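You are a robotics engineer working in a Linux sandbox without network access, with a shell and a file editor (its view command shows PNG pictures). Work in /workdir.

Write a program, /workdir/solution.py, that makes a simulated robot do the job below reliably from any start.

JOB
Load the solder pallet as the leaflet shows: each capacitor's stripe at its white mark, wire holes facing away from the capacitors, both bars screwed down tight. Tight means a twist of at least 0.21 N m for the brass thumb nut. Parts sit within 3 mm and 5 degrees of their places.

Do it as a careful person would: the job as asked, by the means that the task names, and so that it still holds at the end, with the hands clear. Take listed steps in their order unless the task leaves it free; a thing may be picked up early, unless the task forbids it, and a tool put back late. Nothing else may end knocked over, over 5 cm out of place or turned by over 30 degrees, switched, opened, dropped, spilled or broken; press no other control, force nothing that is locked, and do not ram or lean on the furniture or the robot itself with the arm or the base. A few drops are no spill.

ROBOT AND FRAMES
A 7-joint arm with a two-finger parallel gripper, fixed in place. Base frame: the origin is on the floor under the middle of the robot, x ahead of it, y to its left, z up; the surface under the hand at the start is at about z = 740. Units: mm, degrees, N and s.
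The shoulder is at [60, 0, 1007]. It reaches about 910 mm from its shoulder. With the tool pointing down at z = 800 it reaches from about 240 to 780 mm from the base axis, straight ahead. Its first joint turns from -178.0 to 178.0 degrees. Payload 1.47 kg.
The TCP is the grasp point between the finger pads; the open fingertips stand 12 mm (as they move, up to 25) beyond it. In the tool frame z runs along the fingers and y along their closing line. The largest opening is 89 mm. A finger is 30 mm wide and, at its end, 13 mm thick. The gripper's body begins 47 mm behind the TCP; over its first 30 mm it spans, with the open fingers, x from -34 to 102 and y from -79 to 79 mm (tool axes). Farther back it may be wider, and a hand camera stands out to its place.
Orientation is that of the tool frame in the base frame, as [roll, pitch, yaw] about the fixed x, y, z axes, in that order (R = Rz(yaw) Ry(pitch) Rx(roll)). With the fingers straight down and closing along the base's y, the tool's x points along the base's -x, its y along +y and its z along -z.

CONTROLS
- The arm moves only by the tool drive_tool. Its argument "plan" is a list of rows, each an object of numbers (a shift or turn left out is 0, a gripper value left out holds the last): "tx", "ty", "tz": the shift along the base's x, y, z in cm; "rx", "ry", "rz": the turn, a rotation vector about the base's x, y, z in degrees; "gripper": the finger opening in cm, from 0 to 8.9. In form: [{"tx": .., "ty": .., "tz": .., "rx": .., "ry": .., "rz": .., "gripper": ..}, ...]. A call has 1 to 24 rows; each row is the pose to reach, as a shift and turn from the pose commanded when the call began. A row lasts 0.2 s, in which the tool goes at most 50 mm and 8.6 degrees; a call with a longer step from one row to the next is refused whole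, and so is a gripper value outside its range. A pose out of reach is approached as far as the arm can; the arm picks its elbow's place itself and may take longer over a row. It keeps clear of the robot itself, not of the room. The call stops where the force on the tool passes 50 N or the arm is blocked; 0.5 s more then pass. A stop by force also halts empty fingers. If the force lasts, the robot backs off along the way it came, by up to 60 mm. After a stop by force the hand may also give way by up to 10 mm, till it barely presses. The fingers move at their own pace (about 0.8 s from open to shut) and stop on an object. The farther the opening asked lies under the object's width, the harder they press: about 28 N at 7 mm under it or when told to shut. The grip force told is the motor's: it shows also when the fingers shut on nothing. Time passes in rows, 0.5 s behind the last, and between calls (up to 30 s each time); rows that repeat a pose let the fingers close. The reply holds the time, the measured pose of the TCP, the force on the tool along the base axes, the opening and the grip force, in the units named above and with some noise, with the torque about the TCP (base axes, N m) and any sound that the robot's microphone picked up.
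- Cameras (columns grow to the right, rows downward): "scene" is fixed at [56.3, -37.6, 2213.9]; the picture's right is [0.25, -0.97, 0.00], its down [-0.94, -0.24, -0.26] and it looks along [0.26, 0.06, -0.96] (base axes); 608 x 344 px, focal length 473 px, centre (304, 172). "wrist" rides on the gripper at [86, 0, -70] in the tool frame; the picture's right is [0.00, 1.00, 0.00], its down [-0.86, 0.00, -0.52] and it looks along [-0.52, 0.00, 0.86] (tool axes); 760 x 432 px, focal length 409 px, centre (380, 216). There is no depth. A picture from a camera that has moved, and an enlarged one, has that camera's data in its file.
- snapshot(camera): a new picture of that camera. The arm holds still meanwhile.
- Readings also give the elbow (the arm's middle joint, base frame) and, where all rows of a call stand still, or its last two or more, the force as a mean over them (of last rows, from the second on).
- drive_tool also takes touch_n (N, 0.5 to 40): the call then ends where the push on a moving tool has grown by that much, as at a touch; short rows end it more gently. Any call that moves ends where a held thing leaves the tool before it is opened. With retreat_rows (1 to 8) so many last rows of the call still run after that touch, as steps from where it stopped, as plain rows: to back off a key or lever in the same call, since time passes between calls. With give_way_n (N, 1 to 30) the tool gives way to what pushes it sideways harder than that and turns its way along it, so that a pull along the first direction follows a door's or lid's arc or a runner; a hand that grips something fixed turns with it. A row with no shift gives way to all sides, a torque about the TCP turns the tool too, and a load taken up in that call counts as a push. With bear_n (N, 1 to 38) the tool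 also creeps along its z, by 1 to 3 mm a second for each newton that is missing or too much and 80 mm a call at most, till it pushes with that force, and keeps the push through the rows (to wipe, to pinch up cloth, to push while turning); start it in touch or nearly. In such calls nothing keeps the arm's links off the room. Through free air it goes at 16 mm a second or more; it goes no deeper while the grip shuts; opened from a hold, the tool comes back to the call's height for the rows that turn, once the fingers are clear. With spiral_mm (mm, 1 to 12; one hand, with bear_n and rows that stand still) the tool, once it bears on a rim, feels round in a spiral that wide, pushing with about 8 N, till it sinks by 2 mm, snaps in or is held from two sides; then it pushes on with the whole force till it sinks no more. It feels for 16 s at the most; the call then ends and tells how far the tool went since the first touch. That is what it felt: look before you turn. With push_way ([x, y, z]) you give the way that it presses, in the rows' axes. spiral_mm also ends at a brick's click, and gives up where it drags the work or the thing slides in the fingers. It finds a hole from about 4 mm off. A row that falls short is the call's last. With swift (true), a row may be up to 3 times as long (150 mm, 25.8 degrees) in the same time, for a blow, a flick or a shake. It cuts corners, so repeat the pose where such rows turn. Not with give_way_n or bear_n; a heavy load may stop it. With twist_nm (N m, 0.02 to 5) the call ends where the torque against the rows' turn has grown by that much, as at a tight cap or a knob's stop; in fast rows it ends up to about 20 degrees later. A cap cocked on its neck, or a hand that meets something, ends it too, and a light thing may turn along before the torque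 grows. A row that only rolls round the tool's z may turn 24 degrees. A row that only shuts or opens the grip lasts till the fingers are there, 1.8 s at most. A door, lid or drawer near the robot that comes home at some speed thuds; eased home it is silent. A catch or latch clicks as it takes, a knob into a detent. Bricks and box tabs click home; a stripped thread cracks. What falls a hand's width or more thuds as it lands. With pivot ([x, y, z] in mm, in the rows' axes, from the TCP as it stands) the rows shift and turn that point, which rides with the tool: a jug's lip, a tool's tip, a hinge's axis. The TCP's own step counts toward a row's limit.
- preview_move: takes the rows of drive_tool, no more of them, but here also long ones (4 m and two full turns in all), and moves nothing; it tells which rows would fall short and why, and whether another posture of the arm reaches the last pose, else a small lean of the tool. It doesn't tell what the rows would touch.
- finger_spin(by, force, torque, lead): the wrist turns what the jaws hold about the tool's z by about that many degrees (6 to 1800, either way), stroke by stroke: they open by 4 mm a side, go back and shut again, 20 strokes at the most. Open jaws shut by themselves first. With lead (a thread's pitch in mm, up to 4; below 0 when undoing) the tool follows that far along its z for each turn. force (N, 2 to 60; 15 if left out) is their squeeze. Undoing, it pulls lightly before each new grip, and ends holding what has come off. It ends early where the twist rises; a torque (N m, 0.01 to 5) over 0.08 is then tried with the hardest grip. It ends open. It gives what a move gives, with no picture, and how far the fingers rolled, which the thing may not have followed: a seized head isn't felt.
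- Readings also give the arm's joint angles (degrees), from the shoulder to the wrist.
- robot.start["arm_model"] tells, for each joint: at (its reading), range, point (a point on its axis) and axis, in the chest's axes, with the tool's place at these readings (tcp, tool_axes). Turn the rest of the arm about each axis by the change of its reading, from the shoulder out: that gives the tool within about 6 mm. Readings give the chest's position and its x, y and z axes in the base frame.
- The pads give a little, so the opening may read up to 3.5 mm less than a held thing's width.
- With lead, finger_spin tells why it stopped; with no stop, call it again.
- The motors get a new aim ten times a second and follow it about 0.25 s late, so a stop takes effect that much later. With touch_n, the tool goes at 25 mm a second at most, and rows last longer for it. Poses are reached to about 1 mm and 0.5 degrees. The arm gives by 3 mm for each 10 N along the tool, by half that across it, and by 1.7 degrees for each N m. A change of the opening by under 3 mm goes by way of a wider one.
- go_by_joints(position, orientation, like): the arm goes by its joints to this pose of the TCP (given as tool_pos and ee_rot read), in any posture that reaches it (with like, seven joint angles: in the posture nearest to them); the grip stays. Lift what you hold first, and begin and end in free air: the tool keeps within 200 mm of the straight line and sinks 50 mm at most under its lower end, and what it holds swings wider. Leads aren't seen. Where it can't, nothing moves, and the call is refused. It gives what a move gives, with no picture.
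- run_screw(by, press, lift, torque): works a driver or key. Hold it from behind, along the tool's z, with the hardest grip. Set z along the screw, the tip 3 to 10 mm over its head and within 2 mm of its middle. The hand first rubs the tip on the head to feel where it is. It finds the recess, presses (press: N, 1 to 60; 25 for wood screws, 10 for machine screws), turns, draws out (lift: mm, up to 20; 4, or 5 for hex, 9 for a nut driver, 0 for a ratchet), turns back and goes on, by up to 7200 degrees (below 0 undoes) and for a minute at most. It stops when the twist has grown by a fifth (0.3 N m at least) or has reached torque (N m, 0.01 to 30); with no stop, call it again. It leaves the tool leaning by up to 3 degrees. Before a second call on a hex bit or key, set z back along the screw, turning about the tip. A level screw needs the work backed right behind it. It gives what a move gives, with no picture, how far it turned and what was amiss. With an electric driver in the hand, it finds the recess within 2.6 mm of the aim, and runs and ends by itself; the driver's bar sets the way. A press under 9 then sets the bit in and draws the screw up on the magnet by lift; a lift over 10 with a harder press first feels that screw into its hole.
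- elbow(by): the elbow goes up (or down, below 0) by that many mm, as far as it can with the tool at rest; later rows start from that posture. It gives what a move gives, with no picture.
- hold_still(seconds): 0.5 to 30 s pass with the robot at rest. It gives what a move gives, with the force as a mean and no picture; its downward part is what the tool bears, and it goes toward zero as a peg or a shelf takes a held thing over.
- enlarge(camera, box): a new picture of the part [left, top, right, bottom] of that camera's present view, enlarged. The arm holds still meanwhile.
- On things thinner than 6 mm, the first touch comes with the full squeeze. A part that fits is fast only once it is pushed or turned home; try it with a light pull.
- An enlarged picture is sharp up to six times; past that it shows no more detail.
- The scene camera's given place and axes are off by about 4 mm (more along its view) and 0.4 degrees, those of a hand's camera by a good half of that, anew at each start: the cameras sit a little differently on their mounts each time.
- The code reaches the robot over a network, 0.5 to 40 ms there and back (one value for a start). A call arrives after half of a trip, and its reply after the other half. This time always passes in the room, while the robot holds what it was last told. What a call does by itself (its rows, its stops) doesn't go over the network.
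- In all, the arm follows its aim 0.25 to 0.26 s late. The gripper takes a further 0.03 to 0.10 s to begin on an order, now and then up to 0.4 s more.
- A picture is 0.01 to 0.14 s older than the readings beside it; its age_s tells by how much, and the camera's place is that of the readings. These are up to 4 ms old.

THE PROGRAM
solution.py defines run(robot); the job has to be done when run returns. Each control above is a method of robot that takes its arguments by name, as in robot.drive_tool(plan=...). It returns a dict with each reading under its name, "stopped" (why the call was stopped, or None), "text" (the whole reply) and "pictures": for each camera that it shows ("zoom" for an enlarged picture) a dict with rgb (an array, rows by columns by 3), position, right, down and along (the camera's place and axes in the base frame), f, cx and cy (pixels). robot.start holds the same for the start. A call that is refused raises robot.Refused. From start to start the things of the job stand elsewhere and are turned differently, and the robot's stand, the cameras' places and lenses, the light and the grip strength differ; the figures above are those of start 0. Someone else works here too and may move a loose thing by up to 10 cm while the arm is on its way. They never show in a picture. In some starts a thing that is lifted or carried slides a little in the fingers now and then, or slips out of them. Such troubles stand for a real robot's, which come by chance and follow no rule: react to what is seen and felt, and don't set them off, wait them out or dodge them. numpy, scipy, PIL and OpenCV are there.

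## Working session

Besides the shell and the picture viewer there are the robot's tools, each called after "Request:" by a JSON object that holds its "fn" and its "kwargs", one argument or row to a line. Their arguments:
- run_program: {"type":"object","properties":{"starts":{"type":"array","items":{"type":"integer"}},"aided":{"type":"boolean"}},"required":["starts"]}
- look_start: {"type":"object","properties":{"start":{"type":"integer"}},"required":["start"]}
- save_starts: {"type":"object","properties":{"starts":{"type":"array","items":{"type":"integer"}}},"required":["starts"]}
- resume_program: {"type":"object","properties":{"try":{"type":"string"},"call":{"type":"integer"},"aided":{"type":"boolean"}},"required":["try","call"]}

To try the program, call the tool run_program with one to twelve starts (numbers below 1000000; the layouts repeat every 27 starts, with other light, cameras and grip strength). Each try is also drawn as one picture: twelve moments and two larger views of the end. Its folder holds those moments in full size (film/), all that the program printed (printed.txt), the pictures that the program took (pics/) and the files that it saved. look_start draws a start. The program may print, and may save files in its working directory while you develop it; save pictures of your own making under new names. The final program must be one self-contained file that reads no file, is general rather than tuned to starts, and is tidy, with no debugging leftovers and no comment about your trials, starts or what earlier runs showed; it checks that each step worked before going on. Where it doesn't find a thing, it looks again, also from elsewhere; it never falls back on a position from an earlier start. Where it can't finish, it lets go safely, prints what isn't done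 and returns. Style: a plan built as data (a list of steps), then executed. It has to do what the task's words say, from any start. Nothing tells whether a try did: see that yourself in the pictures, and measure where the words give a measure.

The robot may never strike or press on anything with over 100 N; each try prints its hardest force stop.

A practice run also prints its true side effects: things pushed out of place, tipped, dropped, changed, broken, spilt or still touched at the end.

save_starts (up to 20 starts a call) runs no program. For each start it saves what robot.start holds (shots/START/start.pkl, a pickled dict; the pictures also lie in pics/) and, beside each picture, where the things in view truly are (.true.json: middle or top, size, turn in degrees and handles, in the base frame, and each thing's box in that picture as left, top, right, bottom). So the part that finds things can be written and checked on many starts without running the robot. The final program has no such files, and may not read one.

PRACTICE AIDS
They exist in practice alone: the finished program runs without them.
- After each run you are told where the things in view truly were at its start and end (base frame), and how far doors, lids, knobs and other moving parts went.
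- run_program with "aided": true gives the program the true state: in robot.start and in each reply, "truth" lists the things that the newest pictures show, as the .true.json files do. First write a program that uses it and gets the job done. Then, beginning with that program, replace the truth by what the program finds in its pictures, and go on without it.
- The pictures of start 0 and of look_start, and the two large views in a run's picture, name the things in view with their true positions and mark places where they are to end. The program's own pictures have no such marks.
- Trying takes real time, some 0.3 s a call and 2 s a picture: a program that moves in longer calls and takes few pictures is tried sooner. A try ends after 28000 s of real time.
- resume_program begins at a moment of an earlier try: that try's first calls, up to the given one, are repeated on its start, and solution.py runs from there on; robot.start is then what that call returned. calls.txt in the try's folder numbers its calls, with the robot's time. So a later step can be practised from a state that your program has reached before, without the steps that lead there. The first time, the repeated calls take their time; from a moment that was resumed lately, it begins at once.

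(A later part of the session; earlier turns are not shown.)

```bash
cd /workdir; cat src/20_vision.py src/25_scene.py
```

```text
def finger_shape(gap):
    shape = Shape(50, -99)
    for side in (-1, 1):
        shape.box(0, side * (gap / 2 + 7.5), 33, 14.5, -45, fingertip(gap) + 0.5, False)
        shape.box(0, side * (gap / 2 + 16), 36, 30, -45, fingertip(gap) - 33, False)
    return shape


class Picture:
    """A picture with its camera's pose, and the hand as it stood when it was taken."""

    def __init__(self, data, tool, gap):
        self.rgb = cv2.GaussianBlur(np.asarray(data["rgb"], np.float32), (0, 0), 0.6)
        self.f, self.centre = data["f"], np.array([data["cx"], data["cy"]]) - 0.5
        self.told = shift(*data["position"])
        self.told[:3, :3] = Rotation.from_matrix(np.stack([data["right"], data["down"], data["along"]], 1)).as_matrix()
        self.reading, self.fingers = tool, finger_shape(gap)
        self.camera, self.tool = self.told, tool
        self.grey = np.full(3, 110.0)

    @property
    def eye(self):
        return self.camera[:3, 3]

    def project(self, points):
        local = carry(inverse(self.camera), points)
        return self.centre + self.f * local[..., :2] / np.maximum(local[..., 2:], 1.0)

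    def on_level(self, pixels, z):
        """The points at height z that these pixels show."""
        flat = (np.asarray(pixels, float) - self.centre) / self.f
        rays = np.concatenate([flat, np.ones_like(flat[..., :1])], -1) @ self.camera[:3, :3].T
        return self.eye + rays * (z - self.eye[2]) / rays[..., 2:]

    def scale(self, points):
        """Pixels for each mm at these points."""
        return self.f / np.maximum((np.asarray(points) - self.eye) @ self.camera[:3, 2], 1.0)

    def shows(self, points, others=()):
        """Which points lie in the picture, hidden by neither the fingers nor the other things."""
        if others is None:
            return np.ones(len(points), bool)
        pixels = self.project(points)
        seen = ((pixels > 3) & (pixels < np.array(self.rgb.shape[1::-1]) - 4)).all(1)
        for shape, pose in [(self.fingers, self.tool), *others]:
            back = inverse(pose)
            seen[seen] = ~shape.hides(carry(back, points[seen]), carry(back, self.eye), 0.3)
        return seen

    def clear_of(self, others):
        """A mask of the picture without the fingers and the other things."""
        mask = np.ones(self.rgb.shape[:2], np.float32)
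        for shape, pose in [(self.fingers, self.tool), *others]:
            for solid in (solid for solid in shape.solids if solid[:, 2].max() > shape.deck):
                pixels = self.project(carry(pose, solid)).clip(-2e4, 2e4)
                cv2.fillConvexPoly(mask, cv2.convexHull(np.rint(pixels).astype(np.int32)), 0)
        return cv2.erode(mask, np.ones((3, 3)))

    def colours_at(self, pixels):
        pixels = np.asarray(pixels, np.float32)
        flat = pixels.reshape(len(pixels), -1, 2)
        values = cv2.remap(self.rgb, flat, None, cv2.INTER_LINEAR, borderMode=cv2.BORDER_REPLICATE)
        return values.reshape(*pixels.shape[:-1], 3)

    def edges_of(self, shape, pose, others=()):
        """The visible edge points of a thing (base frame) and their normals in the picture."""
        eye = carry(inverse(pose), self.eye)
        points, tangents = shape.edges_from(eye)
        keep = ~shape.hides(points, eye)
        points, tangents = carry(pose, points[keep]), tangents[keep] @ pose[:3, :3].T
        along = self.project(points + tangents) - self.project(points)
        keep = self.shows(points, others) & (np.linalg.norm(along, axis=1) > 0.3 * self.scale(points))
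        return points[keep], unit(along[keep])[:, ::-1] * [-1, 1]

    def spots_of(self, shape, pose, others=()):
        keep = ~shape.hides(shape.spots, carry(inverse(pose), self.eye))
        points, colours = carry(pose, shape.spots[keep]), shape.colours[keep]
        keep = self.shows(points, others)
        return points[keep], colours[keep]


def steps_across(picture, points, normals, reach):
    """For each edge point the four plainest colour steps along its normal: offsets (mm), strengths."""
    scale = picture.scale(points)
    stride = max(0.7, reach * float(np.median(scale)) / 18)
    half = int(reach * np.median(scale) / stride) + 4
    offsets = np.arange(-half, half + 1) * stride
    sideways = np.linspace(-1, 1, 5)[:, None] * np.clip(0.4 * scale, 1.0, 3.0)[:, None, None] * (normals[:, None, ::-1] * [-1, 1])
    pixels = (picture.project(points)[:, None, None] + offsets[:, None, None] * normals[:, None, None] + sideways[:, None])
    profile = picture.colours_at(pixels).mean(2)
    step = np.linalg.norm(profile[:, 2:] - profile[:, :-2], axis=2) / (2 * min(stride, 1.5))
    step /= profile[:, 1:-1].mean(2) + 0.5 * picture.grey.mean()
    before, peak, after = step[:, :-2], step[:, 1:-1], step[:, 2:]
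    place = offsets[2:-2] + stride * (0.5 * (after - before) / (2 * peak - before - after + 1e-9)).clip(-1, 1)
    strength = np.where((peak >= before) & (peak > after), peak ** 2 / (peak ** 2 + 0.035 ** 2), 0)
    best = np.argsort(-strength, 1)[:, :4]
    return np.take_along_axis(place, best, 1) / scale[:, None], np.take_along_axis(strength, best, 1)


def sight_normals(picture, points, normals):
    """The directions in the room in which a shift of a point moves it along its normal in the picture."""
    flat = (picture.project(points) - picture.centre) / picture.f
    return np.column_stack([normals, -(normals * flat).sum(1)]) @ picture.camera[:3, :3].T


def solve_steps(jacobian, offsets, strengths, start, spread, widths):
    """The change of the unknowns that lays the edges on the colour steps, narrowing in on them."""
    change = np.zeros(len(spread))
    prior = np.diag(1 / np.maximum(spread, 1e-4) ** 2)
    for width in widths:
        misses = offsets - (jacobian @ change)[:, None]
        weights = strengths * np.exp(-0.5 * (misses / width) ** 2)
        weights /= weights.sum(1, keepdims=True) + 0.25
        weighted = jacobian.T / (8 * width ** 2)
        change += np.linalg.solve((weighted * weights.sum(1)) @ jacobian + prior,
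                                  weighted @ (weights * misses).sum(1) - prior @ (start + change))
    return change


FLAT = (5, 5, 0, 0, 0, 10)
FREE = (5, 5, 5, 10, 10, 10)


def refine(shape, pose, pictures, spread=FLAT, axes=np.eye(3), reach=2.0, others=()):
    """Fits a pose to the edges; spread tells how far it may shift along and turn about the axes."""
    spread, total = np.array(spread, float), np.zeros(6)
    for reach in (reach, reach / 2, reach / 3):
        pivot = carry(pose, shape.middle)
        rows, finest = [], 0.12
        for picture in pictures:
            points, normals = picture.edges_of(shape, pose, others)
            if len(points) >= 8:
                sight = sight_normals(picture, points, normals)
                jacobian = np.hstack([sight @ axes, np.radians(np.cross(points - pivot, sight) @ axes)])
                rows.append((jacobian, *steps_across(picture, points, normals, reach)))
                finest = max(finest, 0.8 / picture.scale(pivot))
        if not rows:
            break
        widths = np.geomspace(max(reach / 2, finest), max(reach / 5, finest), 8)
        change = solve_steps(*map(np.vstack, zip(*rows)), total, spread, widths)
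        pose = shift(*axes @ change[:3]) @ turned_about(pose, pivot, axes @ change[3:])
        total += change
    return pose


def agreement(shape, pose, pictures, others=()):
    """How well the pictures bear out a pose, 0 to 1, by its edges and by its colours."""
    edges, spots = [], []
    for picture in pictures:
        points, normals = picture.edges_of(shape, pose, others)
        if len(points):
            width = np.maximum(0.4, 1.1 / picture.scale(points))[:, None]
            offsets, strengths = steps_across(picture, points, normals, 1.5 * float(width.mean()))
            edges.extend((strengths * np.exp(-0.5 * (offsets / width) ** 2)).max(1))
        points, colours = picture.spots_of(shape, pose, others)
        for colour in set(colours):
            spots.extend(likeness(picture.colours_at(picture.project(points[colours == colour])), colour, picture.grey))
    return (float(np.mean(edges)), float(np.mean(spots))) if len(edges) > 15 and len(spots) > 3 else (0.0, 0.0)


def search(shape, poses, picture, radius, grain, others=(), keep=1):
    """Slides each pose up to radius over the picture, in steps of about grain; gives the best few."""
    middle = carry(poses[0], shape.middle)
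    zoom = min(1.0, 1 / (grain * picture.scale(middle)))
    span = int(radius * picture.scale(middle) * zoom) + 1
    outline = picture.project(np.vstack([carry(pose, np.vstack([shape.points, shape.spots])) for pose in poses]))
    size = np.array(picture.rgb.shape[1::-1])
    corner = np.floor(np.maximum(outline.min(0), -size) * zoom).astype(int) - span - 4
    extent = np.ceil(np.minimum(outline.max(0), 2 * size) * zoom).astype(int) + span + 5 - corner
    if extent.min() < 2 * span + 2:
        return []
    warp = np.array([[zoom, 0, -corner[0]], [0, zoom, -corner[1]]], float)
    smooth = cv2.GaussianBlur(picture.rgb, (0, 0), 0.4 / zoom) if zoom < 0.8 else picture.rgb
    rgb = cv2.warpAffine(smooth, warp, tuple(map(int, extent)), borderMode=cv2.BORDER_REPLICATE)
    inside = cv2.warpAffine(picture.clear_of(others), warp, tuple(map(int, extent)))
    dx, dy = (cv2.Sobel(rgb, -1, *order) / 8 for order in ((1, 0), (0, 1)))
    light = (rgb.mean(2) + 0.5 * picture.grey.mean()) ** 2
    xx, xy, yy = ((a * b).sum(2) / light for a, b in ((dx, dx), (dx, dy), (dy, dy)))
    maps = {}
    for way in range(12):
        c, s = np.cos(way * np.pi / 12), np.sin(way * np.pi / 12)
        share = (c * c * xx + 2 * c * s * xy + s * s * yy) / (xx + yy + 1e-9)
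        strength = (share ** 4 * (xx + yy) / (xx + yy + 0.05 ** 2)).astype(np.float32)
        maps[way] = (strength - 0.6 * cv2.GaussianBlur(strength, (0, 0), 3)) * inside
    for colour in set(shape.colours):
        maps[colour] = likeness(rgb, colour, picture.grey) * inside

    def summed(points, keys):
        total, count = np.zeros((2 * span + 1,) * 2, np.float32), 1e-9
        for (u, v), key in zip(np.rint(picture.project(points) * zoom).astype(int) - corner - span, keys):
            if 0 <= u < extent[0] - 2 * span and 0 <= v < extent[1] - 2 * span:
                total += maps[key][v:v + 2 * span + 1, u:u + 2 * span + 1]
                count += 1
        return total / count

    found = []
    for pose in poses:
        points, normals = picture.edges_of(shape, pose, None)
        if len(points) < 12:
            continue
        few = slice(None, None, len(points) // 300 + 1)
        ways = np.rint(np.arctan2(normals[:, 1], normals[:, 0]) * 12 / np.pi).astype(int) % 12
        scores = summed(points[few], ways[few]) + 0.5 * summed(*picture.spots_of(shape, pose, None))
        v, u = np.unravel_index(scores.argmax(), scores.shape)
        middle = carry(pose, shape.middle)
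        moved = picture.on_level(picture.project(middle) + np.array([u - span, v - span]) / zoom, middle[2])
        found.append((float(scores[v, u]), shift(*moved - middle) @ pose))
    return sorted(found, key=lambda item: -item[0])[:keep]


def calibrate(shape, pose, pictures):
    """How the camera really sits on its mount, the pose of a thing that all pictures show, and each one's miss."""
    def poses(values):
        return shift(*values[:3]) @ spin(values[3:6]), shift(*values[6:8]) @ pose @ turn("z", values[8])

    def misses(values):
        mount, thing = poses(values)
        for picture, camera in zip(pictures, cameras):
            picture.camera = camera @ mount
        return [((picture.project(carry(thing, points)) - pixels) / scale).ravel() / np.sqrt(len(points))
                for picture, (points, pixels, scale) in zip(pictures, seen)]

    def residuals(values):
        return np.concatenate([values[:6] / [3, 3, 3, 0.25, 0.25, 0.25], *(miss / doubt for miss, doubt in zip(misses(values), doubts))])

    values, cameras = np.zeros(9), [picture.camera for picture in pictures]
    for radius in (14, 0):
        seen, doubts = [], np.ones(len(pictures))
        for picture in pictures:
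            fitted = poses(values)[1]
            if radius:
                fitted = search(shape, [shift(z=z) @ fitted for z in (-3, 0, 3)], picture, radius, 1.2)[0][1]
            for reach in (2.5, 1.5):
                fitted = refine(shape, fitted, [picture], (3, 3, 3, 0.5, 0.5, 0.7), reach=reach)
            points = picture.edges_of(shape, fitted)[0][::5]
            seen.append((carry(inverse(fitted), points), picture.project(points), picture.scale(points)[:, None]))
        for _ in range(4):
            values = least_squares(residuals, values).x
            doubts = np.hypot(0.2, 0.6 * np.array([norm(miss) for miss in misses(values)]))
    return *poses(values), [norm(miss) for miss in misses(values)]


def turned_to_stripe(pose, pictures):
    """An upright capacitor's pose, turned about its axis so that its stripe is where the pictures show it."""
    around, edges = np.zeros(720), np.zeros(720)
    for picture, (radius, z) in product(pictures, ((9.2, 30), (9.8, 29.9), (10.5, 29.3), (11, 26), (11, 22), (11, 8))):
        ring = circle(0, 0, radius, z, 720)
        eye = carry(inverse(pose), picture.eye)
        seen = picture.shows(carry(pose, ring)) & ((unit(ring * [1, 1, 0]) @ unit(eye) > 0.2) | (z > 29.5))
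        light = np.log(picture.colours_at(picture.project(carry(pose, ring)))[:, 1:].mean(1) + 0.2 * picture.grey.mean())
        slope = gaussian_filter1d(light, 3, order=1, mode="wrap") * seen
        edges += np.roll(slope, 46) - np.roll(slope, -46)
        if z > 29.5:
            around += gaussian_filter1d(light, 30, mode="wrap")
    near = around.argmax() + np.arange(-30, 31)
    return pose @ turn("z", near[edges[near % 720].argmax()] / 2 + 90)


# ---------------------------------------------------------------- what lies where

SURE, LIKELY = 0.45, 0.27
MAP_CORNER, MAP_SIZE = np.array([50, -850]), (1100, 1700)


class Thing:
    def __init__(self, kind, pose, score):
        self.kind, self.pose, self.score = kind, pose, score
        self.seated, self.studied = False, False
        self.failures, self.missed = 0, []  # the tool poses at which the fingers met something

    @property
    def middle(self):
        return carry(self.pose, self.kind.shape.middle)


def paint_heights(heights, shape, pose):
    """Raises a map of heights (1 mm cells) to the upper side of a thing."""
    for solid, planes in zip(shape.solids, shape.planes):
        cells = carry(pose, solid)[:, :2] - MAP_CORNER
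        low, high = (np.clip(corner, 0, MAP_SIZE).astype(int) for corner in (cells.min(0), cells.max(0) + 2))
        x, y = np.mgrid[low[0]:high[0], low[1]:high[1]] + MAP_CORNER[:, None, None]
        top, bottom = np.full(x.shape, 2000.0), np.zeros(x.shape)
        for a, b, c, d in planes @ inverse(pose):
            level = (0.4 - d - a * x - b * y) / (c if abs(c) > 1e-6 else 1e-6)
            top, bottom = (np.minimum(top, level), bottom) if c >= -1e-6 else (top, np.maximum(bottom, level))
        region = heights[low[0]:high[0], low[1]:high[1]]
        np.maximum(region, np.where(top >= bottom, top - 0.4, 0), out=region, casting="unsafe")


def heights_at(heights, points):
    cells = np.rint(np.asarray(points)[..., :2] - MAP_CORNER).astype(int).clip(0, np.array(MAP_SIZE) - 1)
    return heights[cells[..., 0], cells[..., 1]]


def resting(shape, rest, yaw, point):
    """The pose in which a thing lies in this way with its middle over a point of the floor."""
    pose = turn("z", yaw) @ rest
    return shift(*(point - [*carry(pose, shape.middle)[:2], carry(pose, shape.vertices)[:, 2].min()])) @ pose


def score_of(shape, pose, pictures, others=()):
    return float(np.prod(agreement(shape, pose, pictures, others)))


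def best_of(found):
    return max(found, key=lambda item: item[0], default=(0.0, None))


class Scene:
    """The fixtures and the parts as they were last seen."""

    def __init__(self):
        self.fixtures = {}
        self.things = []
        self.footing = []  # points that are known to lie over the table
        self.mirages = []  # kinds and places of what turned out to be nothing
        self.ground = np.full(MAP_SIZE, TABLE_Z, np.float32)

    def of_kind(self, kind):
        return [thing for thing in self.things if thing.kind is kind]

    def bodies(self, near=None, without=None):
        things = [thing for thing in self.things if thing is not without and (near is None or norm(thing.middle - near) < 190)]
        return [*self.fixtures.items(), *((thing.kind.shape, thing.pose) for thing in things)]

    def heights(self, without=None):
        heights = self.ground.copy()
        for shape, pose in self.bodies(without=without)[len(self.fixtures):]:
            paint_heights(heights, shape, pose)
        return heights

    def add_fixture(self, shape, pose):
        self.fixtures[shape] = pose
        self.footing.extend(carry(pose, shape.points[::10])[:, :2])
        self.ground[:] = TABLE_Z
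        for body in self.fixtures.items():
            paint_heights(self.ground, *body)

    def find_fixture(self, shape, pictures, yaws):
        """The best fit of a large thing anywhere in the pictures: (score, pose)."""
        others, found, fits = [body for body in self.fixtures.items() if body[0] is not shape], [], []
        for picture in pictures:
            for column in (0.25, 0.5, 0.75):
                middle = picture.on_level(np.array(picture.rgb.shape[1::-1]) * [column, 0.45], TABLE_Z)
                poses = [shift(*middle) @ turn("z", yaw) for yaw in yaws]
                found += [(*item, picture) for item in search(shape, poses, picture, 150, 3.5, others)]
        for _, pose, picture in sorted(found, key=lambda item: -item[0])[:8]:
            for radius, grain in ((50, 3), (12, 1.5)):
                poses = [pose @ turn("z", step * grain / 2) for step in range(-3, 4)]
                pose = best_of([(-9, pose), *search(shape, poses, picture, radius, grain, others)])[1]
            pose = refine(shape, pose, pictures, reach=4, others=others)
            middles = carry(inverse(pose), np.array([other[:3, 3] for _, other in others] + [SHOULDER * [1, 1, 0]]))
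            if not shape.hides(middles, np.array([0, 0, 1e5])).any():
                fits.append((score_of(shape, pose, pictures, others), pose))
        return best_of(fits)

    def floors_near(self, point, radius):
        """The heights of the larger level surfaces round a point."""
        levels = np.rint(heights_at(self.ground, point + patch(0, 0, 2 * radius, 2 * radius, 0, 9, 9)))
        floors = [float(level) for level in np.unique(levels) if (levels == level).mean() > 0.15 and level < TABLE_Z + 14]
        return [floor for floor in floors if not any(0 < other - floor < 3 for other in floors)] or [TABLE_Z]

    def fit(self, kind, rests, picture, pixel, radius, pictures, without=None):
        """The best fit of a part that shows near a pixel and lies in one of these ways: (score, pose)."""
        shape, fits = kind.shape, []
        point = picture.on_level(pixel, TABLE_Z + 20)
        others = self.bodies(point, without)
        step = 280 / np.linalg.norm(shape.vertices - shape.middle, axis=1).max()
        for floor in self.floors_near(point, 18):
            spot = picture.on_level(pixel, floor + 1.4 * shape.middle[2]) * [1, 1, 0] + floor * UP
            for rest in rests:
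                period = kind.period if abs(rest[2, 2]) > 0.5 else 360
                poses = [resting(shape, rest, yaw, spot) for yaw in np.arange(0, period or 1, step)]
                for _, pose in search(shape, poses, picture, radius, 1.3, others, keep=3):
                    pose = refine(shape, pose, pictures, reach=2.5, others=others)
                    afloat = abs(np.median(heights_at(self.ground, carry(pose, shape.points))) - floor) > 3
                    in_view = max(np.mean(picture.shows(carry(pose, shape.spots), others)) for picture in pictures)
                    fits.append((score_of(shape, pose, pictures, others) * (0.8 if afloat else 1) * min(1, in_view / 0.6), pose))
        return best_of(fits)

    def identify(self, kind, picture, pixel, radius, pictures, without=None):
        """Fits a part upright, and failing that lying or leaning."""
        best = self.fit(kind, kind.rests[:1], picture, pixel, radius, pictures, without)
        if best[0] < SURE:
            score, pose = self.fit(kind, kind.rests[1:], picture, pixel, radius, pictures, without)
            best = best_of([best, (0.85 * score, pose)])
        return best

    def blobs(self, kind, pictures):
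        """Patches of a kind's colour that belong to nothing known, the plainest first: (picture, pixel)."""
        found = []
        for picture in pictures:
            size = np.array(picture.rgb.shape[1::-1])
            sigma = 0.6 * kind.blob * picture.scale(picture.on_level(size / 2, TABLE_Z + 20))
            like = likeness(picture.rgb, kind.colour, picture.grey) * picture.clear_of(self.bodies())
            cell = int(sigma / 4) + 1
            like = cv2.blur(like, (cell, cell))[::cell, ::cell]
            heat = cv2.GaussianBlur(like, (0, 0), sigma / cell) - 0.8 * cv2.GaussianBlur(like, (0, 0), 2.5 * sigma / cell)
            for row, column in np.argwhere((heat >= cv2.dilate(heat, np.ones((11, 11)))) & (heat > 0.06)):
                pixel = np.array([column, row]) * cell
                point = picture.on_level(pixel, TABLE_Z + 20)
                if point[0] > 130 and norm(point - SHOULDER) < 1000:
                    whole = picture.shows(point + circle(0, 0, kind.blob + 18, 0, 8)).mean()
                    found.append((heat[row, column] * whole ** 2, picture, pixel))
        return [item[1:] for item in sorted(found, key=lambda item: -item[0])]

    def detect(self, kind, pictures, tries=8):
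        """Adds the parts of a kind that the pictures show, till all are accounted for."""
        reach = 130 if kind is BARS else kind.blob + 4
        for picture, pixel in self.blobs(kind, pictures):
            if tries == 0 or sum(thing.seated or thing.score >= SURE for thing in self.of_kind(kind)) >= kind.count:
                break
            point = picture.on_level(pixel, TABLE_Z + 20)
            mistaken = sum(other is kind and norm(place - point) < 20 for other, place in self.mirages) > 1
            if picture.clear_of(self.bodies())[pixel[1], pixel[0]] and not mistaken:
                showing = [other for other in pictures if other is picture or other.shows(point[None])[0]]
                score, pose = self.identify(kind, picture, pixel, reach, showing)
                log("  blob", kind.name, point[:2].round(), score, brief(pose) if pose is not None else "")  # debug
                if score >= LIKELY:
                    self.things.append(Thing(kind, pose, score))
                    if score >= SURE:
                        self.footing.extend(carry(pose, kind.shape.points[::10])[:, :2])
                tries -= score < SURE
        for thing in sorted(self.of_kind(kind), key=lambda thing: -thing.score - thing.seated)[kind.count:]:
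            self.things.remove(thing)

    def update(self, pictures):
        """Forgets the loose parts that are no longer where they were, and looks for all that are missing."""
        for thing in [thing for thing in self.things if not thing.seated]:
            shape, others = thing.kind.shape, self.bodies(thing.middle, thing)
            showing = [picture for picture in pictures if picture.shows(carry(thing.pose, shape.spots), others).mean() > 0.8]
            if showing:
                pose = refine(shape, thing.pose, showing, others=others)
                if score_of(shape, pose, showing, others) < max(0.7 * LIKELY, 0.5 * thing.score):
                    log("  gone", thing.kind.name, brief(thing.pose))  # debug
                    self.things.remove(thing)
        for kind in KINDS:
            if len(self.of_kind(kind)) < kind.count:
                self.detect(kind, pictures)

    def confirm(self, thing, pictures):
        """Fits a part closely round its known pose, either way round if its sides differ little: (score, pose)."""
        shape, others, fits = thing.kind.shape, self.bodies(thing.middle, thing), []
        for flip in (0, 180) if thing.kind is TERMINALS else (0,):
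            pose = turned_about(thing.pose, thing.middle, flip * UP)
            turns = [turned_about(pose, thing.middle, angle * UP) for angle in ((0, -4, 4, -9, 9) if thing.kind.period else (0,))]
            for start in (pose, *(found for _, found in search(shape, turns, pictures[0], 7, 0.7, others))):
                fitted = refine(shape, refine(shape, start, pictures, others=others), pictures, reach=1.0, others=others)
                fits.append((score_of(shape, fitted, pictures, others), fitted))
        return best_of(fits)

    def fit_leaning(self, kind, picture, pixel, radius, pictures, without=None):
        """The best fit of a part that lies in any way at all on what is under it: (score, pose)."""
        shape, heights, fits = kind.shape, self.heights(without), []
        point = picture.on_level(pixel, TABLE_Z + 25)
        others = self.bodies(point, without)

        def laid(pose):
            for _ in range(3):
                points = carry(pose, shape.points)
                level = carry(pose, shape.middle)[2] + (heights_at(heights, points) - points[:, 2]).clip(None, 15).max()
                pose = shift(*picture.on_level(picture.project(carry(pose, shape.middle)), level) - carry(pose, shape.middle)) @ pose
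            return pose

        starts = [shift(*point) @ turn("z", yaw) @ turn("x", lean) @ turn("z", roll) @ shift(*-shape.middle)
                  for lean in (range(10, 180, 20) if kind.shape.points.max() < 50 else (4, 10, 20))
                  for yaw in np.linspace(0, 360, int(4 + 16 * np.sin(np.radians(lean))), endpoint=False)
                  for roll in np.arange(0, kind.period or 1, 22.5)]
        for _, pose in search(shape, [laid(pose) for pose in starts], picture, radius, 1.5, others, keep=14):
            pose = laid(pose)
            for reach in (5, 2.5, 1.2):
                pose = refine(shape, pose, pictures, FREE, reach=reach, others=others)
            fits.append((score_of(shape, pose, pictures, others), pose))
        return best_of(fits)
```

```bash
cd /workdir; cat src/30_arm.py src/32_eye.py src/35_grasp.py
```

```text
# ---------------------------------------------------------------- the arm

def tool_pose(position, heading, swing=(0, 0, 0)):
    """The tool pointing down with its camera's side towards heading, then swung by a rotation vector."""
    return shift(*position) @ spin(swing) @ turn("z", heading) @ turn("x", 180)


def heading_and_swing(pose):
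    swing = unit(np.cross(-UP, pose[:3, 2])) * (180 - lean_of(pose))
    return bearing((spin(-swing) @ pose)[:3, 0]), swing


def azimuth(pose):
    return bearing(pose[:3, 3] - SHOULDER)


def rows_for(poses, start, gap=None):
    rows, turned = [], np.zeros(3)
    for pose in poses:
        short = turn_between(start, pose)
        turned = min(short, short - 360 * unit(short), key=lambda vector: norm(vector - turned))
        values = [*(pose[:3, 3] - start[:3, 3]) / 10, *turned]
        rows.append(dict(zip(("tx", "ty", "tz", "rx", "ry", "rz"), map(float, values))))
        if gap is not None:
            rows[-1]["gripper"] = float(np.clip(gap, 0, 89)) / 10
    return rows


class Arm:
    """The robot's controls, with the newest readings."""

    def __init__(self, robot):
        self.robot = robot
        self.note(robot.start)

    def note(self, reply):
        self.reply, self.gap = reply, reply["finger_gap"]
        self.tool = shift(*reply["tool_pos"])
        self.tool[:3, :3] = Rotation.from_euler("xyz", reply["ee_rot"], degrees=True).as_matrix()

    def call(self, control, **arguments):
        try:
            reply = getattr(self.robot, control)(**arguments)
        except self.robot.Refused as refusal:
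            raise Trouble(f"{control} was refused: {refusal}") from refusal
        if "tool_pos" in reply and "joint angles" in reply:
            self.note(reply)
        debug_call(self, control, arguments, reply)  # debug
        return reply

    def drive(self, poses, gap=None, **how):
        """Drives through the poses; gives the reason if it was stopped on the way."""
        start = self.tool
        while poses:
            chunk, poses = poses[:24], poses[24:]
            stopped = self.call("drive_tool", plan=rows_for(chunk, start, gap), **how)["stopped"]
            if stopped:
                return stopped
            start = chunk[-1]
        return None

    def route(self, goals, step=45.0, turn_step=7.5, dwell=0):
        """Poses on straight lines through the goals, turning the way that the last joint allows."""
        poses, start = [], self.tool
        heading, swing = heading_and_swing(start)
        free = azimuth(start) - self.reply["joint angles"][6]
        heading = free + wrap(heading - free)
        for goal in goals:
            new_heading, new_swing = heading_and_swing(goal)
            new_heading = heading + wrap(new_heading - heading)
            if abs(new_heading - azimuth(goal)) > 184:
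                new_heading = azimuth(goal) + wrap(new_heading - azimuth(goal))
            way = goal[:3, 3] - start[:3, 3]
            count = int(max(norm(way) / step, np.hypot(new_heading - heading, norm(new_swing - swing)) / turn_step)) + 1
            poses += [tool_pose(start[:3, 3] + t * way, heading + t * (new_heading - heading), swing + t * (new_swing - swing))
                      for t in (np.arange(1, count + 1 + dwell) / count).clip(0, 1)]
            start, heading, swing = goal, new_heading, new_swing
        return poses

    def move(self, *goals, gap=None, rest=3, step=45.0):
        poses = self.route(goals, step, dwell=1)
        stopped = self.drive(poses + poses[-1:] * (rest - 1), gap)
        if stopped or norm(self.tool[:3, 3] - goals[-1][:3, 3]) > 12:
            raise Trouble(f"the arm did not get there: {stopped}")

    def settle(self, goal, within=0.35):
        """Corrects the position that the last move left; small turns would only stir the joints."""
        for _ in range(5):
            miss = goal[:3, 3] - self.tool[:3, 3]
            if norm(miss * [1, 1, 0.4]) < within:
                break
            self.drive([shift(*miss) @ self.tool] * 3)

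    def feel(self, way, force, step=1.5):
        """Shifts the tool slowly; tells whether a touch ended the move."""
        count = int(norm(way) / step) + 1
        return self.drive([shift(*np.asarray(way) * (row + 1) / count) @ self.tool for row in range(count)], touch_n=force) is not None

    def set_gap(self, gap):
        self.drive([self.tool] * 2, gap)

    def reaches(self, *goals):
        poses = self.route(goals, 200, 40)
        return len(poses) > 24 or "would fall short" not in self.call("preview_move", plan=rows_for(poses, self.tool))


class Eye:
    """The wrist camera, with what is known of its mount and of the light."""

    def __init__(self, arm):
        self.arm, self.offset, self.mount = arm, np.zeros(3), np.eye(4)
        self.finder = Picture(arm.reply["pictures"]["wrist"], arm.tool, arm.gap)
        self.on_tool, self.grey = inverse(arm.tool) @ self.finder.told, self.finder.grey

    def corrected(self, picture):
        camera = shift(*-self.offset) @ picture.told
        picture.camera, picture.tool, picture.grey = camera @ self.mount, camera @ inverse(self.on_tool), self.grey
        return picture

    def align(self, pictures):
        """Finds the steady offset between the places told for the camera and those read for the tool."""
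        terms = np.vstack([np.hstack([picture.reading[:3, :3], np.eye(3)]) for picture in pictures])
        gaps = np.concatenate([picture.told[:3, 3] - picture.reading[:3, 3] for picture in pictures])
        self.on_tool[:3, 3], self.offset = np.linalg.lstsq(terms, gaps, rcond=None)[0].reshape(2, 3)
        turns = [picture.reading[:3, :3].T @ picture.told[:3, :3] for picture in pictures]
        self.on_tool[:3, :3] = Rotation.from_matrix(turns).mean().as_matrix()

    def look(self):
        data = self.arm.call("snapshot", camera="wrist")["pictures"]["wrist"]
        return self.corrected(Picture(data, self.arm.tool, self.arm.gap))

    def look_closely(self, points, margin):
        """An enlarged picture of the points, with margin mm round them."""
        self.finder.camera = self.arm.tool @ self.on_tool @ self.mount
        size, pixels = np.array(self.finder.rgb.shape[1::-1]), self.finder.project(points)
        half = np.ptp(pixels, axis=0) / 2 + margin * self.finder.scale(points).mean()
        half = size * np.clip((half / size).max(), 1 / 8, 1 / 2)
        if half[0] > 0.45 * size[0]:
            return self.look()
        middle = np.clip((pixels.min(0) + pixels.max(0)) / 2, half, size - half)
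        box = [*map(float, middle - half), *map(float, middle + half)]
        data = self.arm.call("enlarge", camera="wrist", box=box)["pictures"]["zoom"]
        return self.corrected(Picture(data, self.arm.tool, self.arm.gap))

    def pose_to_see(self, point, distance, heading, straight_down=False):
        """Where the tool has to be for a point to lie in the middle of the picture."""
        along = self.on_tool[:3, 2]
        tool = tool_pose((0, 0, 0), heading) @ turn("y", straight_down * np.degrees(np.arctan2(-along[0], along[2])))
        return shift(*point - carry(tool, self.on_tool[:3, 3] + distance * along)) @ tool


# ---------------------------------------------------------------- choosing how to take hold

SPARE_OPENING, MOST_LEAN, CRAMPED = 8.0, 61.0, 9.0
MARGINS = ((0, 9.0), (1.5, 4.0), (3, 1.5), (5, 0.5), (8, 0.0))  # free room round the hand, and its cost
Grasp = namedtuple("Grasp", "tool width cost")  # the tool's pose in the part's frame
Move = namedtuple("Move", "cost grasp goal")


def hand_points(width, gap):
    """Points on the hand (tool frame), opened to gap and as long as when it has shut on width."""
    tip, points = fingertip(width), [patch(34, 0, 136, 158, -47, 16, 18)]
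    for side in (-1, 1):
        points.append(patch(0, side * (gap / 2 + 6.8), 30.5, 13.6, tip, 8, 4))
        points += [patch(0, side * (gap / 2 + 6.8), 30.5, 13.6, tip - back, 2, 3) for back in range(6, 42, 6)]
        points += [patch(0, side * (gap / 2 + 13.6), 15, 0, tip - back, 3, 1) for back in range(8, 42, 8)]
        points.append(patch(0, side * (gap / 2 + 25), 36, 26, tip - 42, 6, 5))
    points += [patch(32, 0, 165, 158, z, 2, 6) for z in (-77, -120)]
    points += [circle(0, 0, 62, z, 10) for z in (-160, -210, -260)]
    return np.vstack(points)


def in_reach(tools, leeway=0):
    """Whether the wrist, behind each of these tool poses, is neither too far out nor on the robot."""
    along = tools[..., :3, 2]
    flange = tools[..., :3, 3] - 247 * along - SHOULDER
    wrist = flange - 76 * unit(flange - along * (flange * along).sum(-1, keepdims=True))
    return (np.linalg.norm(wrist, axis=-1) < 634 + leeway) & (np.linalg.norm(flange[..., :2], axis=-1) > 195 - leeway)


def is_plain(tool):
    """Whether the tool points straight down, well within the arm's reach."""
    return lean_of(tool) > 175 and 260 < norm((tool[:3, 3] - SHOULDER)[:2]) < 680


def grasps_of(kind, slanted):
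    """The ways to hold a part: from above it, or else from every side."""
    grasps = []
    for rank, (angle, width) in enumerate(kind.grips):
        if angle is None and not slanted:
            continue
        closing = turn("x", 90) if angle is None else turn("z", angle - 90)
        for flip, slant in product((0, 180), np.arange(-180, 180, 10) if slanted else [0]):
            frame = shift(*kind.middle) @ closing @ turn("y", slant) @ turn("x", 180) @ turn("z", flip)
            for depth, aside in product((2, 0, -2.5, -5), (0, -5, 5, -10, 10) if slanted else (0, -5, 5)):
                cost = 0.5 * (2 - depth) + 0.25 * abs(aside) + (0.3 * rank if kind.period else 0) + 2 * (angle is None)
                grasps.append(Grasp(frame @ shift(aside, 0, depth - fingertip(width)), width, cost))
    return grasps


class Room:
    """How much room the hand has among the things, judged by a map of heights."""

    def __init__(self, heights):
        self.heights = heights
        self.grown = [cv2.dilate(heights, cv2.getStructuringElement(cv2.MORPH_ELLIPSE, (int(2 * margin) | 1,) * 2)) + 1.2
                      for margin, _ in MARGINS]

    def crowding(self, poses, points):
        """For each pose, the cost of the room that is left round the points; infinite where they touch."""
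        placed = np.einsum("nij,kj->nki", poses[:, :3, :3], points) + poses[:, None, :3, 3]
        costs, left = np.full(len(poses), np.inf), np.arange(len(poses))
        for grown, (_, cost) in zip(self.grown, MARGINS):
            left = left[(placed[left, :, 2] > heights_at(grown, placed[left])).all(1)]
            costs[left] = cost
        return costs

    def costs(self, grasps, part):
        """What each grasp of a part at this pose costs, by reach, lean, the last joint's range and room."""
        tools = part @ np.array([grasp.tool for grasp in grasps])
        widths = np.array([grasp.width for grasp in grasps])
        lean = np.degrees(np.arccos(np.clip(-tools[:, 2, 2], -1, 1)))
        outward = unit((tools[:, :3, 3] - SHOULDER) * [1, 1, 0])
        costs = (lean / 25) ** 2 + 1.0 * ((tools[:, :3, 0] * outward).sum(1) < -0.93)
        costs[(lean > MOST_LEAN) | ~in_reach(tools) | ~in_reach(shift(z=40) @ tools)] = np.inf
        for width in set(widths):
            some = np.flatnonzero((widths == width) & np.isfinite(costs))
            for chunk in np.array_split(some, len(some) // 500 + 1):
                costs[chunk] += self.crowding(tools[chunk], hand_points(width, width + SPARE_OPENING))
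        return costs


def free_spots(scene, room, kind):
    """Bare places on the table, between things that stand on it, where a part can be set down."""
    fences = ConvexHull(np.array(scene.footing)).equations
    radius = float(np.linalg.norm((kind.shape.vertices - kind.shape.middle)[:, :2], axis=1).max())
    spots = patch(500, 0, 600, 1200, TABLE_Z, 61, 121)
    bare = heights_at(cv2.distanceTransform((room.heights < TABLE_Z + 0.5).astype(np.uint8), cv2.DIST_L2, 3), spots)
    inside = -(spots[:, :2] @ fences[:, :2].T + fences[:, 2]).max(1)
    out = np.linalg.norm((spots - SHOULDER)[:, :2], axis=1)
    merit = np.minimum(bare, radius + 70) + np.minimum(inside, 30) - 0.25 * np.maximum(0, abs(out - 480) - 110)
    merit[(bare < min(radius, 50) + 6) | (inside < 0) | (out > 680) | (out < 260)] = -np.inf
    chosen = []
    while len(chosen) < 5 and np.isfinite(merit.max()):
        chosen.append(spots[merit.argmax()])
        merit[np.linalg.norm(spots - chosen[-1], axis=1) < 70] = -np.inf
    return chosen


def moves_to(goals, grasps, costs, room):
    """Each grasp with each goal that leaves the hand room, the best first."""
    moves = []
    for goal, extra in goals:
        total = costs + extra + room.costs(grasps, goal)
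        moves += [Move(total[i], grasps[i], goal) for i in np.flatnonzero(np.isfinite(total))]
    return sorted(moves, key=lambda move: move.cost)


def moves_to_table(scene, room, kind, rests, grasps, costs):
    """Moves that leave a part on a free spot, lying in one of these ways."""
    spots, moves = free_spots(scene, room, kind), []
    for rest in rests:
        lean = np.array([180 - lean_of(rest @ grasp.tool) for grasp in grasps])
        promise = np.where(lean < MOST_LEAN, costs + (lean / 25) ** 2, np.inf)
        some = [i for i in np.argsort(promise)[:240] if np.isfinite(promise[i])]
        goals = [(resting(kind.shape, rest, yaw, spot), 0.3 * rank) for rank, spot in enumerate(spots) for yaw in range(0, 360, 30)]
        goals = [goal for goal in goals if room.crowding(shift(z=2) @ goal[0][None], kind.shape.points[::2])[0] <= 0.5]
        if some:
            moves += moves_to(goals, [grasps[i] for i in some], costs[some], room)
    return sorted(moves, key=lambda move: move.cost)


def taking_costs(room, thing, grasps, tool):
    """What each grasp costs where the part lies, with a little for turning the hand."""
    tools = thing.pose @ np.array([grasp.tool for grasp in grasps])
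    turning = np.arccos(((np.einsum("nij,ij->n", tools[:, :3, :3], tool[:3, :3]) - 1) / 2).clip(-1, 1))
    return room.costs(grasps, thing.pose) + [grasp.cost for grasp in grasps] + 0.3 * turning


def moves_for(scene, thing, seats, tool):
    """Ways to move a part, in falling order of worth: to its seat, upright onto the table, or at least free."""
    kind, room = thing.kind, Room(scene.heights(without=thing))
    upright = lean_of(thing.pose) < 3
    direct = []
    if upright:
        grasps = grasps_of(kind, False)
        direct = moves_to([(seat, 0) for seat in seats], grasps, taking_costs(room, thing, grasps, tool), room)
    yield from (move for move in direct if move.cost < CRAMPED)
    grasps = grasps_of(kind, True)
    costs = taking_costs(room, thing, grasps, tool)
    yield from sorted(direct + [move._replace(cost=move.cost + 4)
                                for move in moves_to_table(scene, room, kind, [UPRIGHT], grasps, costs)],
                      key=lambda move: move.cost)
    if not upright:
        nearly = [turn(axis, angle) for axis in "xy" for angle in (-12, 12)]
        for rests in (nearly, [rest for rest in kind.rests if abs(rest[2, 2]) < 0.5], [OVERTURNED]):
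            yield from moves_to_table(scene, room, kind, rests, grasps, costs)
```

```bash
cd /workdir; sed -n 1,250p src/40_work.py
```

```text
# ---------------------------------------------------------------- the work

HOVER = 60.0  # this far behind a grasp, the part lies in the middle of the picture
FLIGHT_LEVELS = TABLE_Z + np.array([56.0, 84.0, 120.0, 180.0, 280.0])
THREAD_START, THREAD_PITCH, TIGHTENING_NM = 5.7, 1.0, 0.3

Hold = namedtuple("Hold", "thing pose width")  # the part's pose in the tool's frame


class Place:
    """Where a part belongs: at an offset on the board in another place, or on the pallet; rim is its depth."""

    def __init__(self, name, kind, carrier, offset, rim):
        self.name, self.kind, self.carrier, self.offset, self.rim = name, kind, carrier, offset, rim
        self.thing = None


class Work:
    def __init__(self, robot):
        self.arm = Arm(robot)
        self.eye = Eye(self.arm)
        self.scene = Scene()
        self.hold = None

    # ------------------------------------------------------------ getting about

    def outline(self):
        """Points on the hand and on what it holds, in the tool's frame."""
        points = hand_points(min(self.arm.gap, 30), self.arm.gap)
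        return np.vstack([points, carry(self.hold.pose, self.hold.thing.kind.shape.points[::3])]) if self.hold else points

    def clearance(self, gap=None):
        """A test of whether tool poses keep the hand, and its load, well above everything."""
        points = self.outline() if gap is None else np.vstack([self.outline(), hand_points(gap, gap)])
        heights = cv2.dilate(self.scene.heights(self.hold and self.hold.thing), np.ones((21, 21))) + 10
        heights = np.maximum(heights, FLIGHT_LEVELS[0] - 3)

        def is_clear(poses):
            placed = np.array([carry(pose, points) for pose in poses])
            return (placed[..., 2] > heights_at(heights, placed)).all()

        return points, is_clear

    def travel(self, goal, gap=None, keep_clear=False):
        """Goes up, across and down to a pose by a low way that is clear; with keep_clear it may stay higher."""
        points, is_clear = self.clearance(gap)
        for _ in range(20 * keep_clear):
            if not is_clear([goal]):
                goal = shift(z=8) @ goal
        way = None
        for level, *pulls in sorted(product(FLIGHT_LEVELS, (0, 130), (0, 130)), key=lambda way: way[0] + 0.5 * sum(way[1:])):
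            ends = [shift(z=max(0, level - carry(pose, points)[:, 2].min())) @ pose for pose in (self.arm.tool, goal)]
            stops = [ends[0], *(shift(x=-pull) @ end for end, pull in zip(ends, pulls) if pull), ends[1]]
            across = self.arm.route(stops, 12)[len(self.arm.route(ends[:1], 12)) - 1:]
            if is_clear(across):
                reached = in_reach(np.array(across), 10).all()
                way = stops if reached or way is None else way
                if reached:
                    break
        if way is None:
            log("  no way", brief(self.arm.tool), brief(goal))  # debug
            raise Trouble("there is no clear way for the hand")
        strayed = abs(self.arm.reply["joint angles"][2]) > 30
        if (strayed or gap is not None) and norm(way[0] - self.arm.tool) > 1:
            self.arm.move(way[0], rest=1)
        if strayed:
            self.arm.call("elbow", by=300)
        self.arm.move(*(pose for pose, after in zip(way, way[1:] + [goal]) if norm(pose - after) > 0.01), goal, gap=gap)

    def view(self, point, distance, heading, straight_down=False):
        self.travel(self.eye.pose_to_see(np.asarray(point, float), distance, heading, straight_down), 89, keep_clear=True)
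        return self.eye.look()

    # ------------------------------------------------------------ finding things

    def overview(self):
        """Pictures from straight above, along the whole width of the workplace."""
        pallet, side = self.scene.fixtures[PALLET], np.sign(self.arm.tool[1, 3]) or 1
        return [self.view(pallet[:3, 3] + [50, side * y, 0], 420, side * heading, True)
                for y, heading in ((420, 90), (210, 90), (0, 90), (0, -90), (-210, -90), (-420, -90))]

    def find_pallet(self):
        for x, y, heading in ((440, 0, 0), (480, 150, 90), (480, -150, -90), (480, -400, -90), (600, 0, 0), (480, 400, 90)):
            picture = self.view((x, y, TABLE_Z), 480, heading, True)
            picture.grey = np.percentile(picture.rgb.mean(2), 35) * np.array([1.07, 1.02, 0.91])
            for yaws in (range(-99, -80, 3), range(0, 360, 4)):
                _, pose = self.scene.find_fixture(PALLET, [picture], yaws)
                if pose is not None:
                    spots, colours = picture.spots_of(PALLET, pose)
                    grey = picture.colours_at(picture.project(spots[colours == "grey"]))
                    picture.grey = np.median(grey, 0) if len(grey) else picture.grey
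                    log("pallet", brief(pose), agreement(PALLET, pose, [picture]), picture.grey)  # debug
                    if score_of(PALLET, pose, [picture]) > SURE:
                        self.eye.grey = picture.grey
                        return self.scene.add_fixture(PALLET, pose)
        raise Trouble("the pallet is nowhere to be seen")

    def survey(self):
        """Measures the camera's mount on the pallet, then finds the tray, the leaflet and the parts."""
        pictures = self.overview()
        pallet = self.scene.fixtures[PALLET]
        corners_seen = sorted((carry(pallet, (x, y, PLATE)) for x, y in POCKETS), key=lambda point: bearing(point - pallet[:3, 3]))
        if self.arm.tool[1, 3] > pallet[1, 3]:
            corners_seen.reverse()
        close = [self.view(point, 225, bearing(point - pallet[:3, 3])) for point in corners_seen]
        self.eye.align(pictures + close)
        showing = [picture for picture in map(self.eye.corrected, pictures + close) if len(picture.edges_of(PALLET, pallet)[0]) > 250]
        self.eye.mount, pallet, misses = calibrate(PALLET, pallet, showing)
        log("mount", self.eye.offset, self.eye.mount[:3, 3], turn_between(np.eye(4), self.eye.mount), brief(pallet), misses)  # debug
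        if np.median(misses) > 1:
            raise Trouble("the pictures of the pallet disagree")
        self.scene.add_fixture(PALLET, pallet)
        pictures = [self.eye.corrected(picture) for picture in pictures]
        for shape in (TRAY, LEAFLET):
            for yaws in (range(-102, -77, 6), range(0, 180, 6)):
                score, pose = self.scene.find_fixture(shape, pictures, yaws)
                log("fixture", shape is TRAY, score, brief(pose) if pose is not None else "")  # debug
                if score > 0.35:
                    self.scene.add_fixture(shape, pose)
                    break
        self.scene.update(pictures)
        log("FOUND", [(kind.name, [round(thing.score, 2) for thing in self.scene.of_kind(kind)]) for kind in KINDS])  # debug

    def loose(self, kind):
        return [thing for thing in self.scene.of_kind(kind) if not thing.seated]

    def look_around(self, point):
        """Brings the scene up to date round a point, from two sides."""
        point = np.array([*point[:2], TABLE_Z])
        outward = bearing(point - SHOULDER)
        near = point - max(0, norm((point - SHOULDER)[:2]) - 640) * unit((point - SHOULDER) * [1, 1, 0])
        self.scene.update([self.view(near, 330, outward + side, True) for side in (-60, 60)])

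    def choose(self, kind):
        """The loose part of a kind to try next; if none is known, it is looked for further and further."""
        pallet = self.scene.fixtures[PALLET][:3, 3]
        searches = [lambda: self.scene.update(self.overview()),
                    *(lambda offset=offset: self.look_around(pallet + offset)
                      for offset in ((0, 0, 0), (0, 300, 0), (0, -300, 0), (-200, 0, 0), (200, 0, 0), (200, 400, 0), (200, -400, 0)))]
        while not self.loose(kind):
            if not searches:
                raise Trouble(f"no {kind.name} is to be seen")
            searches.pop(0)()
        return min(self.loose(kind), key=lambda thing: 3 * thing.failures + (lean_of(thing.pose) > 3) - min(thing.score, SURE)
                   + norm(thing.middle - pallet) / 2000)

    def examine(self, thing):
        """Measures a part under the hand; if it is not as expected, from more sides."""
        kind, scene = thing.kind, self.scene
        shape = kind.shape
        pictures = [self.eye.look_closely(carry(thing.pose, shape.vertices), 14)]
        score, pose = scene.confirm(thing, pictures)
        others = scene.bodies(thing.middle, thing)
        free = refine(shape, pose, pictures, (2, 2, 2, 5, 5, 3), reach=1.5, others=others)
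        gain = score_of(shape, free, pictures, others) - score
        log("  examine", kind.name, score, brief(pose), "free", gain, brief(free))  # debug
        askew = gain > 0.05 and (norm(turn_between(pose, free)) > 3 or abs(free[2, 3] - pose[2, 3]) > 2.5)
        if score < SURE or askew or (lean_of(pose) > 3 and not thing.studied):
            score, pose, pictures = self.study(thing, pictures)
        if score < LIKELY:
            scene.things.remove(thing)
            scene.mirages.append((kind, thing.middle))
            raise Trouble(f"the {kind.name} is not where it was seen")
        if kind is CAPACITORS and lean_of(pose) < 3:
            pose = turned_to_stripe(pose, pictures)
            log("  stripe", brief(pose))  # debug
        elif not kind.period and lean_of(pose) >= 3:
            pose = pose @ turn("z", bearing(pose[2, :2]) - 90)
        thing.pose, thing.score = pose, score

    def study(self, thing, pictures):
        """Looks at a part from two more sides and tries every way it may lie: (score, pose, pictures)."""
        kind, scene, point = thing.kind, self.scene, thing.middle
        shape, start = kind.shape, self.arm.tool
        heading, swing = heading_and_swing(start)
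        for side in (-80, 80, -140, 140, -35, 35):
            tool = shift(z=25) @ turned_about(start, point, side * UP)
            tool = tool if in_reach(tool) else turned_about(shift(z=25) @ start, point, side * start[:3, 2])
            if len(pictures) < 3 and in_reach(tool) and self.arm.reaches(tool):
                self.travel(tool, 89, keep_clear=True)
                pictures.append(self.eye.look_closely(carry(thing.pose, shape.vertices), 28))
        best = scene.confirm(thing, pictures)
        pixel = pictures[-1].project(point)
        best = best_of([best, scene.fit(kind, kind.rests, pictures[-1], pixel, 18, pictures, thing)])
        others = scene.bodies(point, thing)
        free = refine(shape, best[1], pictures, FREE, reach=3, others=others)
        score, pose = best_of([(score_of(shape, free, pictures, others), free),
                               scene.fit_leaning(kind, pictures[-1], pixel, 18, pictures, thing) if best[0] < 0.6 else (0, None)])
        log("  study", kind.name, best[0], brief(best[1]), "free", score, brief(pose))  # debug
        thing.studied = True
        return *best_of([best, (score - 0.05, pose)]), pictures

    # ------------------------------------------------------------ taking and leaving

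    def plan(self, thing, seats):
        """The best move for a part that the arm can follow."""
        refused = []
        for move in moves_for(self.scene, thing, seats, self.arm.tool):
            tools = [thing.pose @ move.grasp.tool, move.goal @ move.grasp.tool]
            if any(norm(turn_between(tool, other)) < 6 and norm(tool - other) < 15 for tool in tools for other in refused + thing.missed):
                continue
            log("  move", move.cost, move.grasp.width, brief(tools[0]), "->", brief(tools[1]))  # debug
            refused += [tool for tool in tools if not is_plain(tool) and not self.arm.reaches(shift(z=HOVER) @ tool, tool)]
            if not any(tool is other for tool in tools for other in refused):
                return move
            if len(refused) > 30:
                break
        raise Trouble(f"there is no way to take the {thing.kind.name}")

    def hover_over(self, thing, seats):
        """Goes to where a part can be seen well: behind the grasp that it seems to call for."""
        try:
            tool = thing.pose @ self.plan(thing, seats).grasp.tool @ shift(z=-HOVER)
        except Trouble:
            outward = bearing(thing.middle - SHOULDER)
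            views = [self.eye.pose_to_see(thing.middle, 190, outward + side, down) for down in (False, True) for side in (0, 90, -90, 170)]
            tool = next((tool for tool in views if in_reach(tool)), views[0])
        self.travel(tool, 60, keep_clear=True)

    def take(self, thing, grasp, lift=True):
        tool, shape = thing.pose @ grasp.tool, thing.kind.shape
        out = unit(UP - tool[:3, 1] * tool[2, 1])
        above = (carry(thing.pose, shape.vertices) @ out).max() - (carry(tool, hand_points(grasp.width, 0)) @ out).min() + 4
        self.travel(shift(*out * above) @ tool, grasp.width + SPARE_OPENING)
        self.arm.settle(shift(*out * above) @ tool, 0.7)
        self.arm.feel(-out * above, 6, 4)
        if (self.arm.tool[:3, 3] - tool[:3, 3]) @ out > 2.5:
            thing.missed.append(tool)
            raise Trouble(f"something is in the fingers' way at the {thing.kind.name}")
        self.arm.set_gap(grasp.width - 8)
        if abs(self.arm.gap - grasp.width) > 3:
            self.arm.set_gap(grasp.width + SPARE_OPENING)
            raise Trouble(f"the fingers did not shut on the {thing.kind.name}")
        pose = inverse(self.arm.tool) @ thing.pose
        pose[1, 3] -= carry(pose, thing.kind.middle)[1]
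        self.hold = Hold(thing, pose, grasp.width)
        if lean_of(thing.pose) < 3:
            picture = self.eye.look_closely(carry(thing.pose, shape.vertices), 6)
            others = self.scene.bodies(thing.middle, thing)
            seen = refine(shape, self.arm.tool @ pose, [picture], (1, 1, 0, 0, 0, 1.5 * bool(thing.kind.period)), reach=1.5, others=others)
            log("  in hand", score_of(shape, seen, [picture], others), (inverse(picture.tool) @ seen - pose)[:3, 3], turn_between(self.arm.tool @ pose, seen))  # debug
            self.hold = Hold(thing, inverse(picture.tool) @ seen, grasp.width)
        if lift:
            self.arm.move(shift(z=8) @ self.arm.tool, rest=1, step=8)

    def holds(self):
        return self.hold is not None and abs(self.arm.gap - self.hold.width) < 4
```

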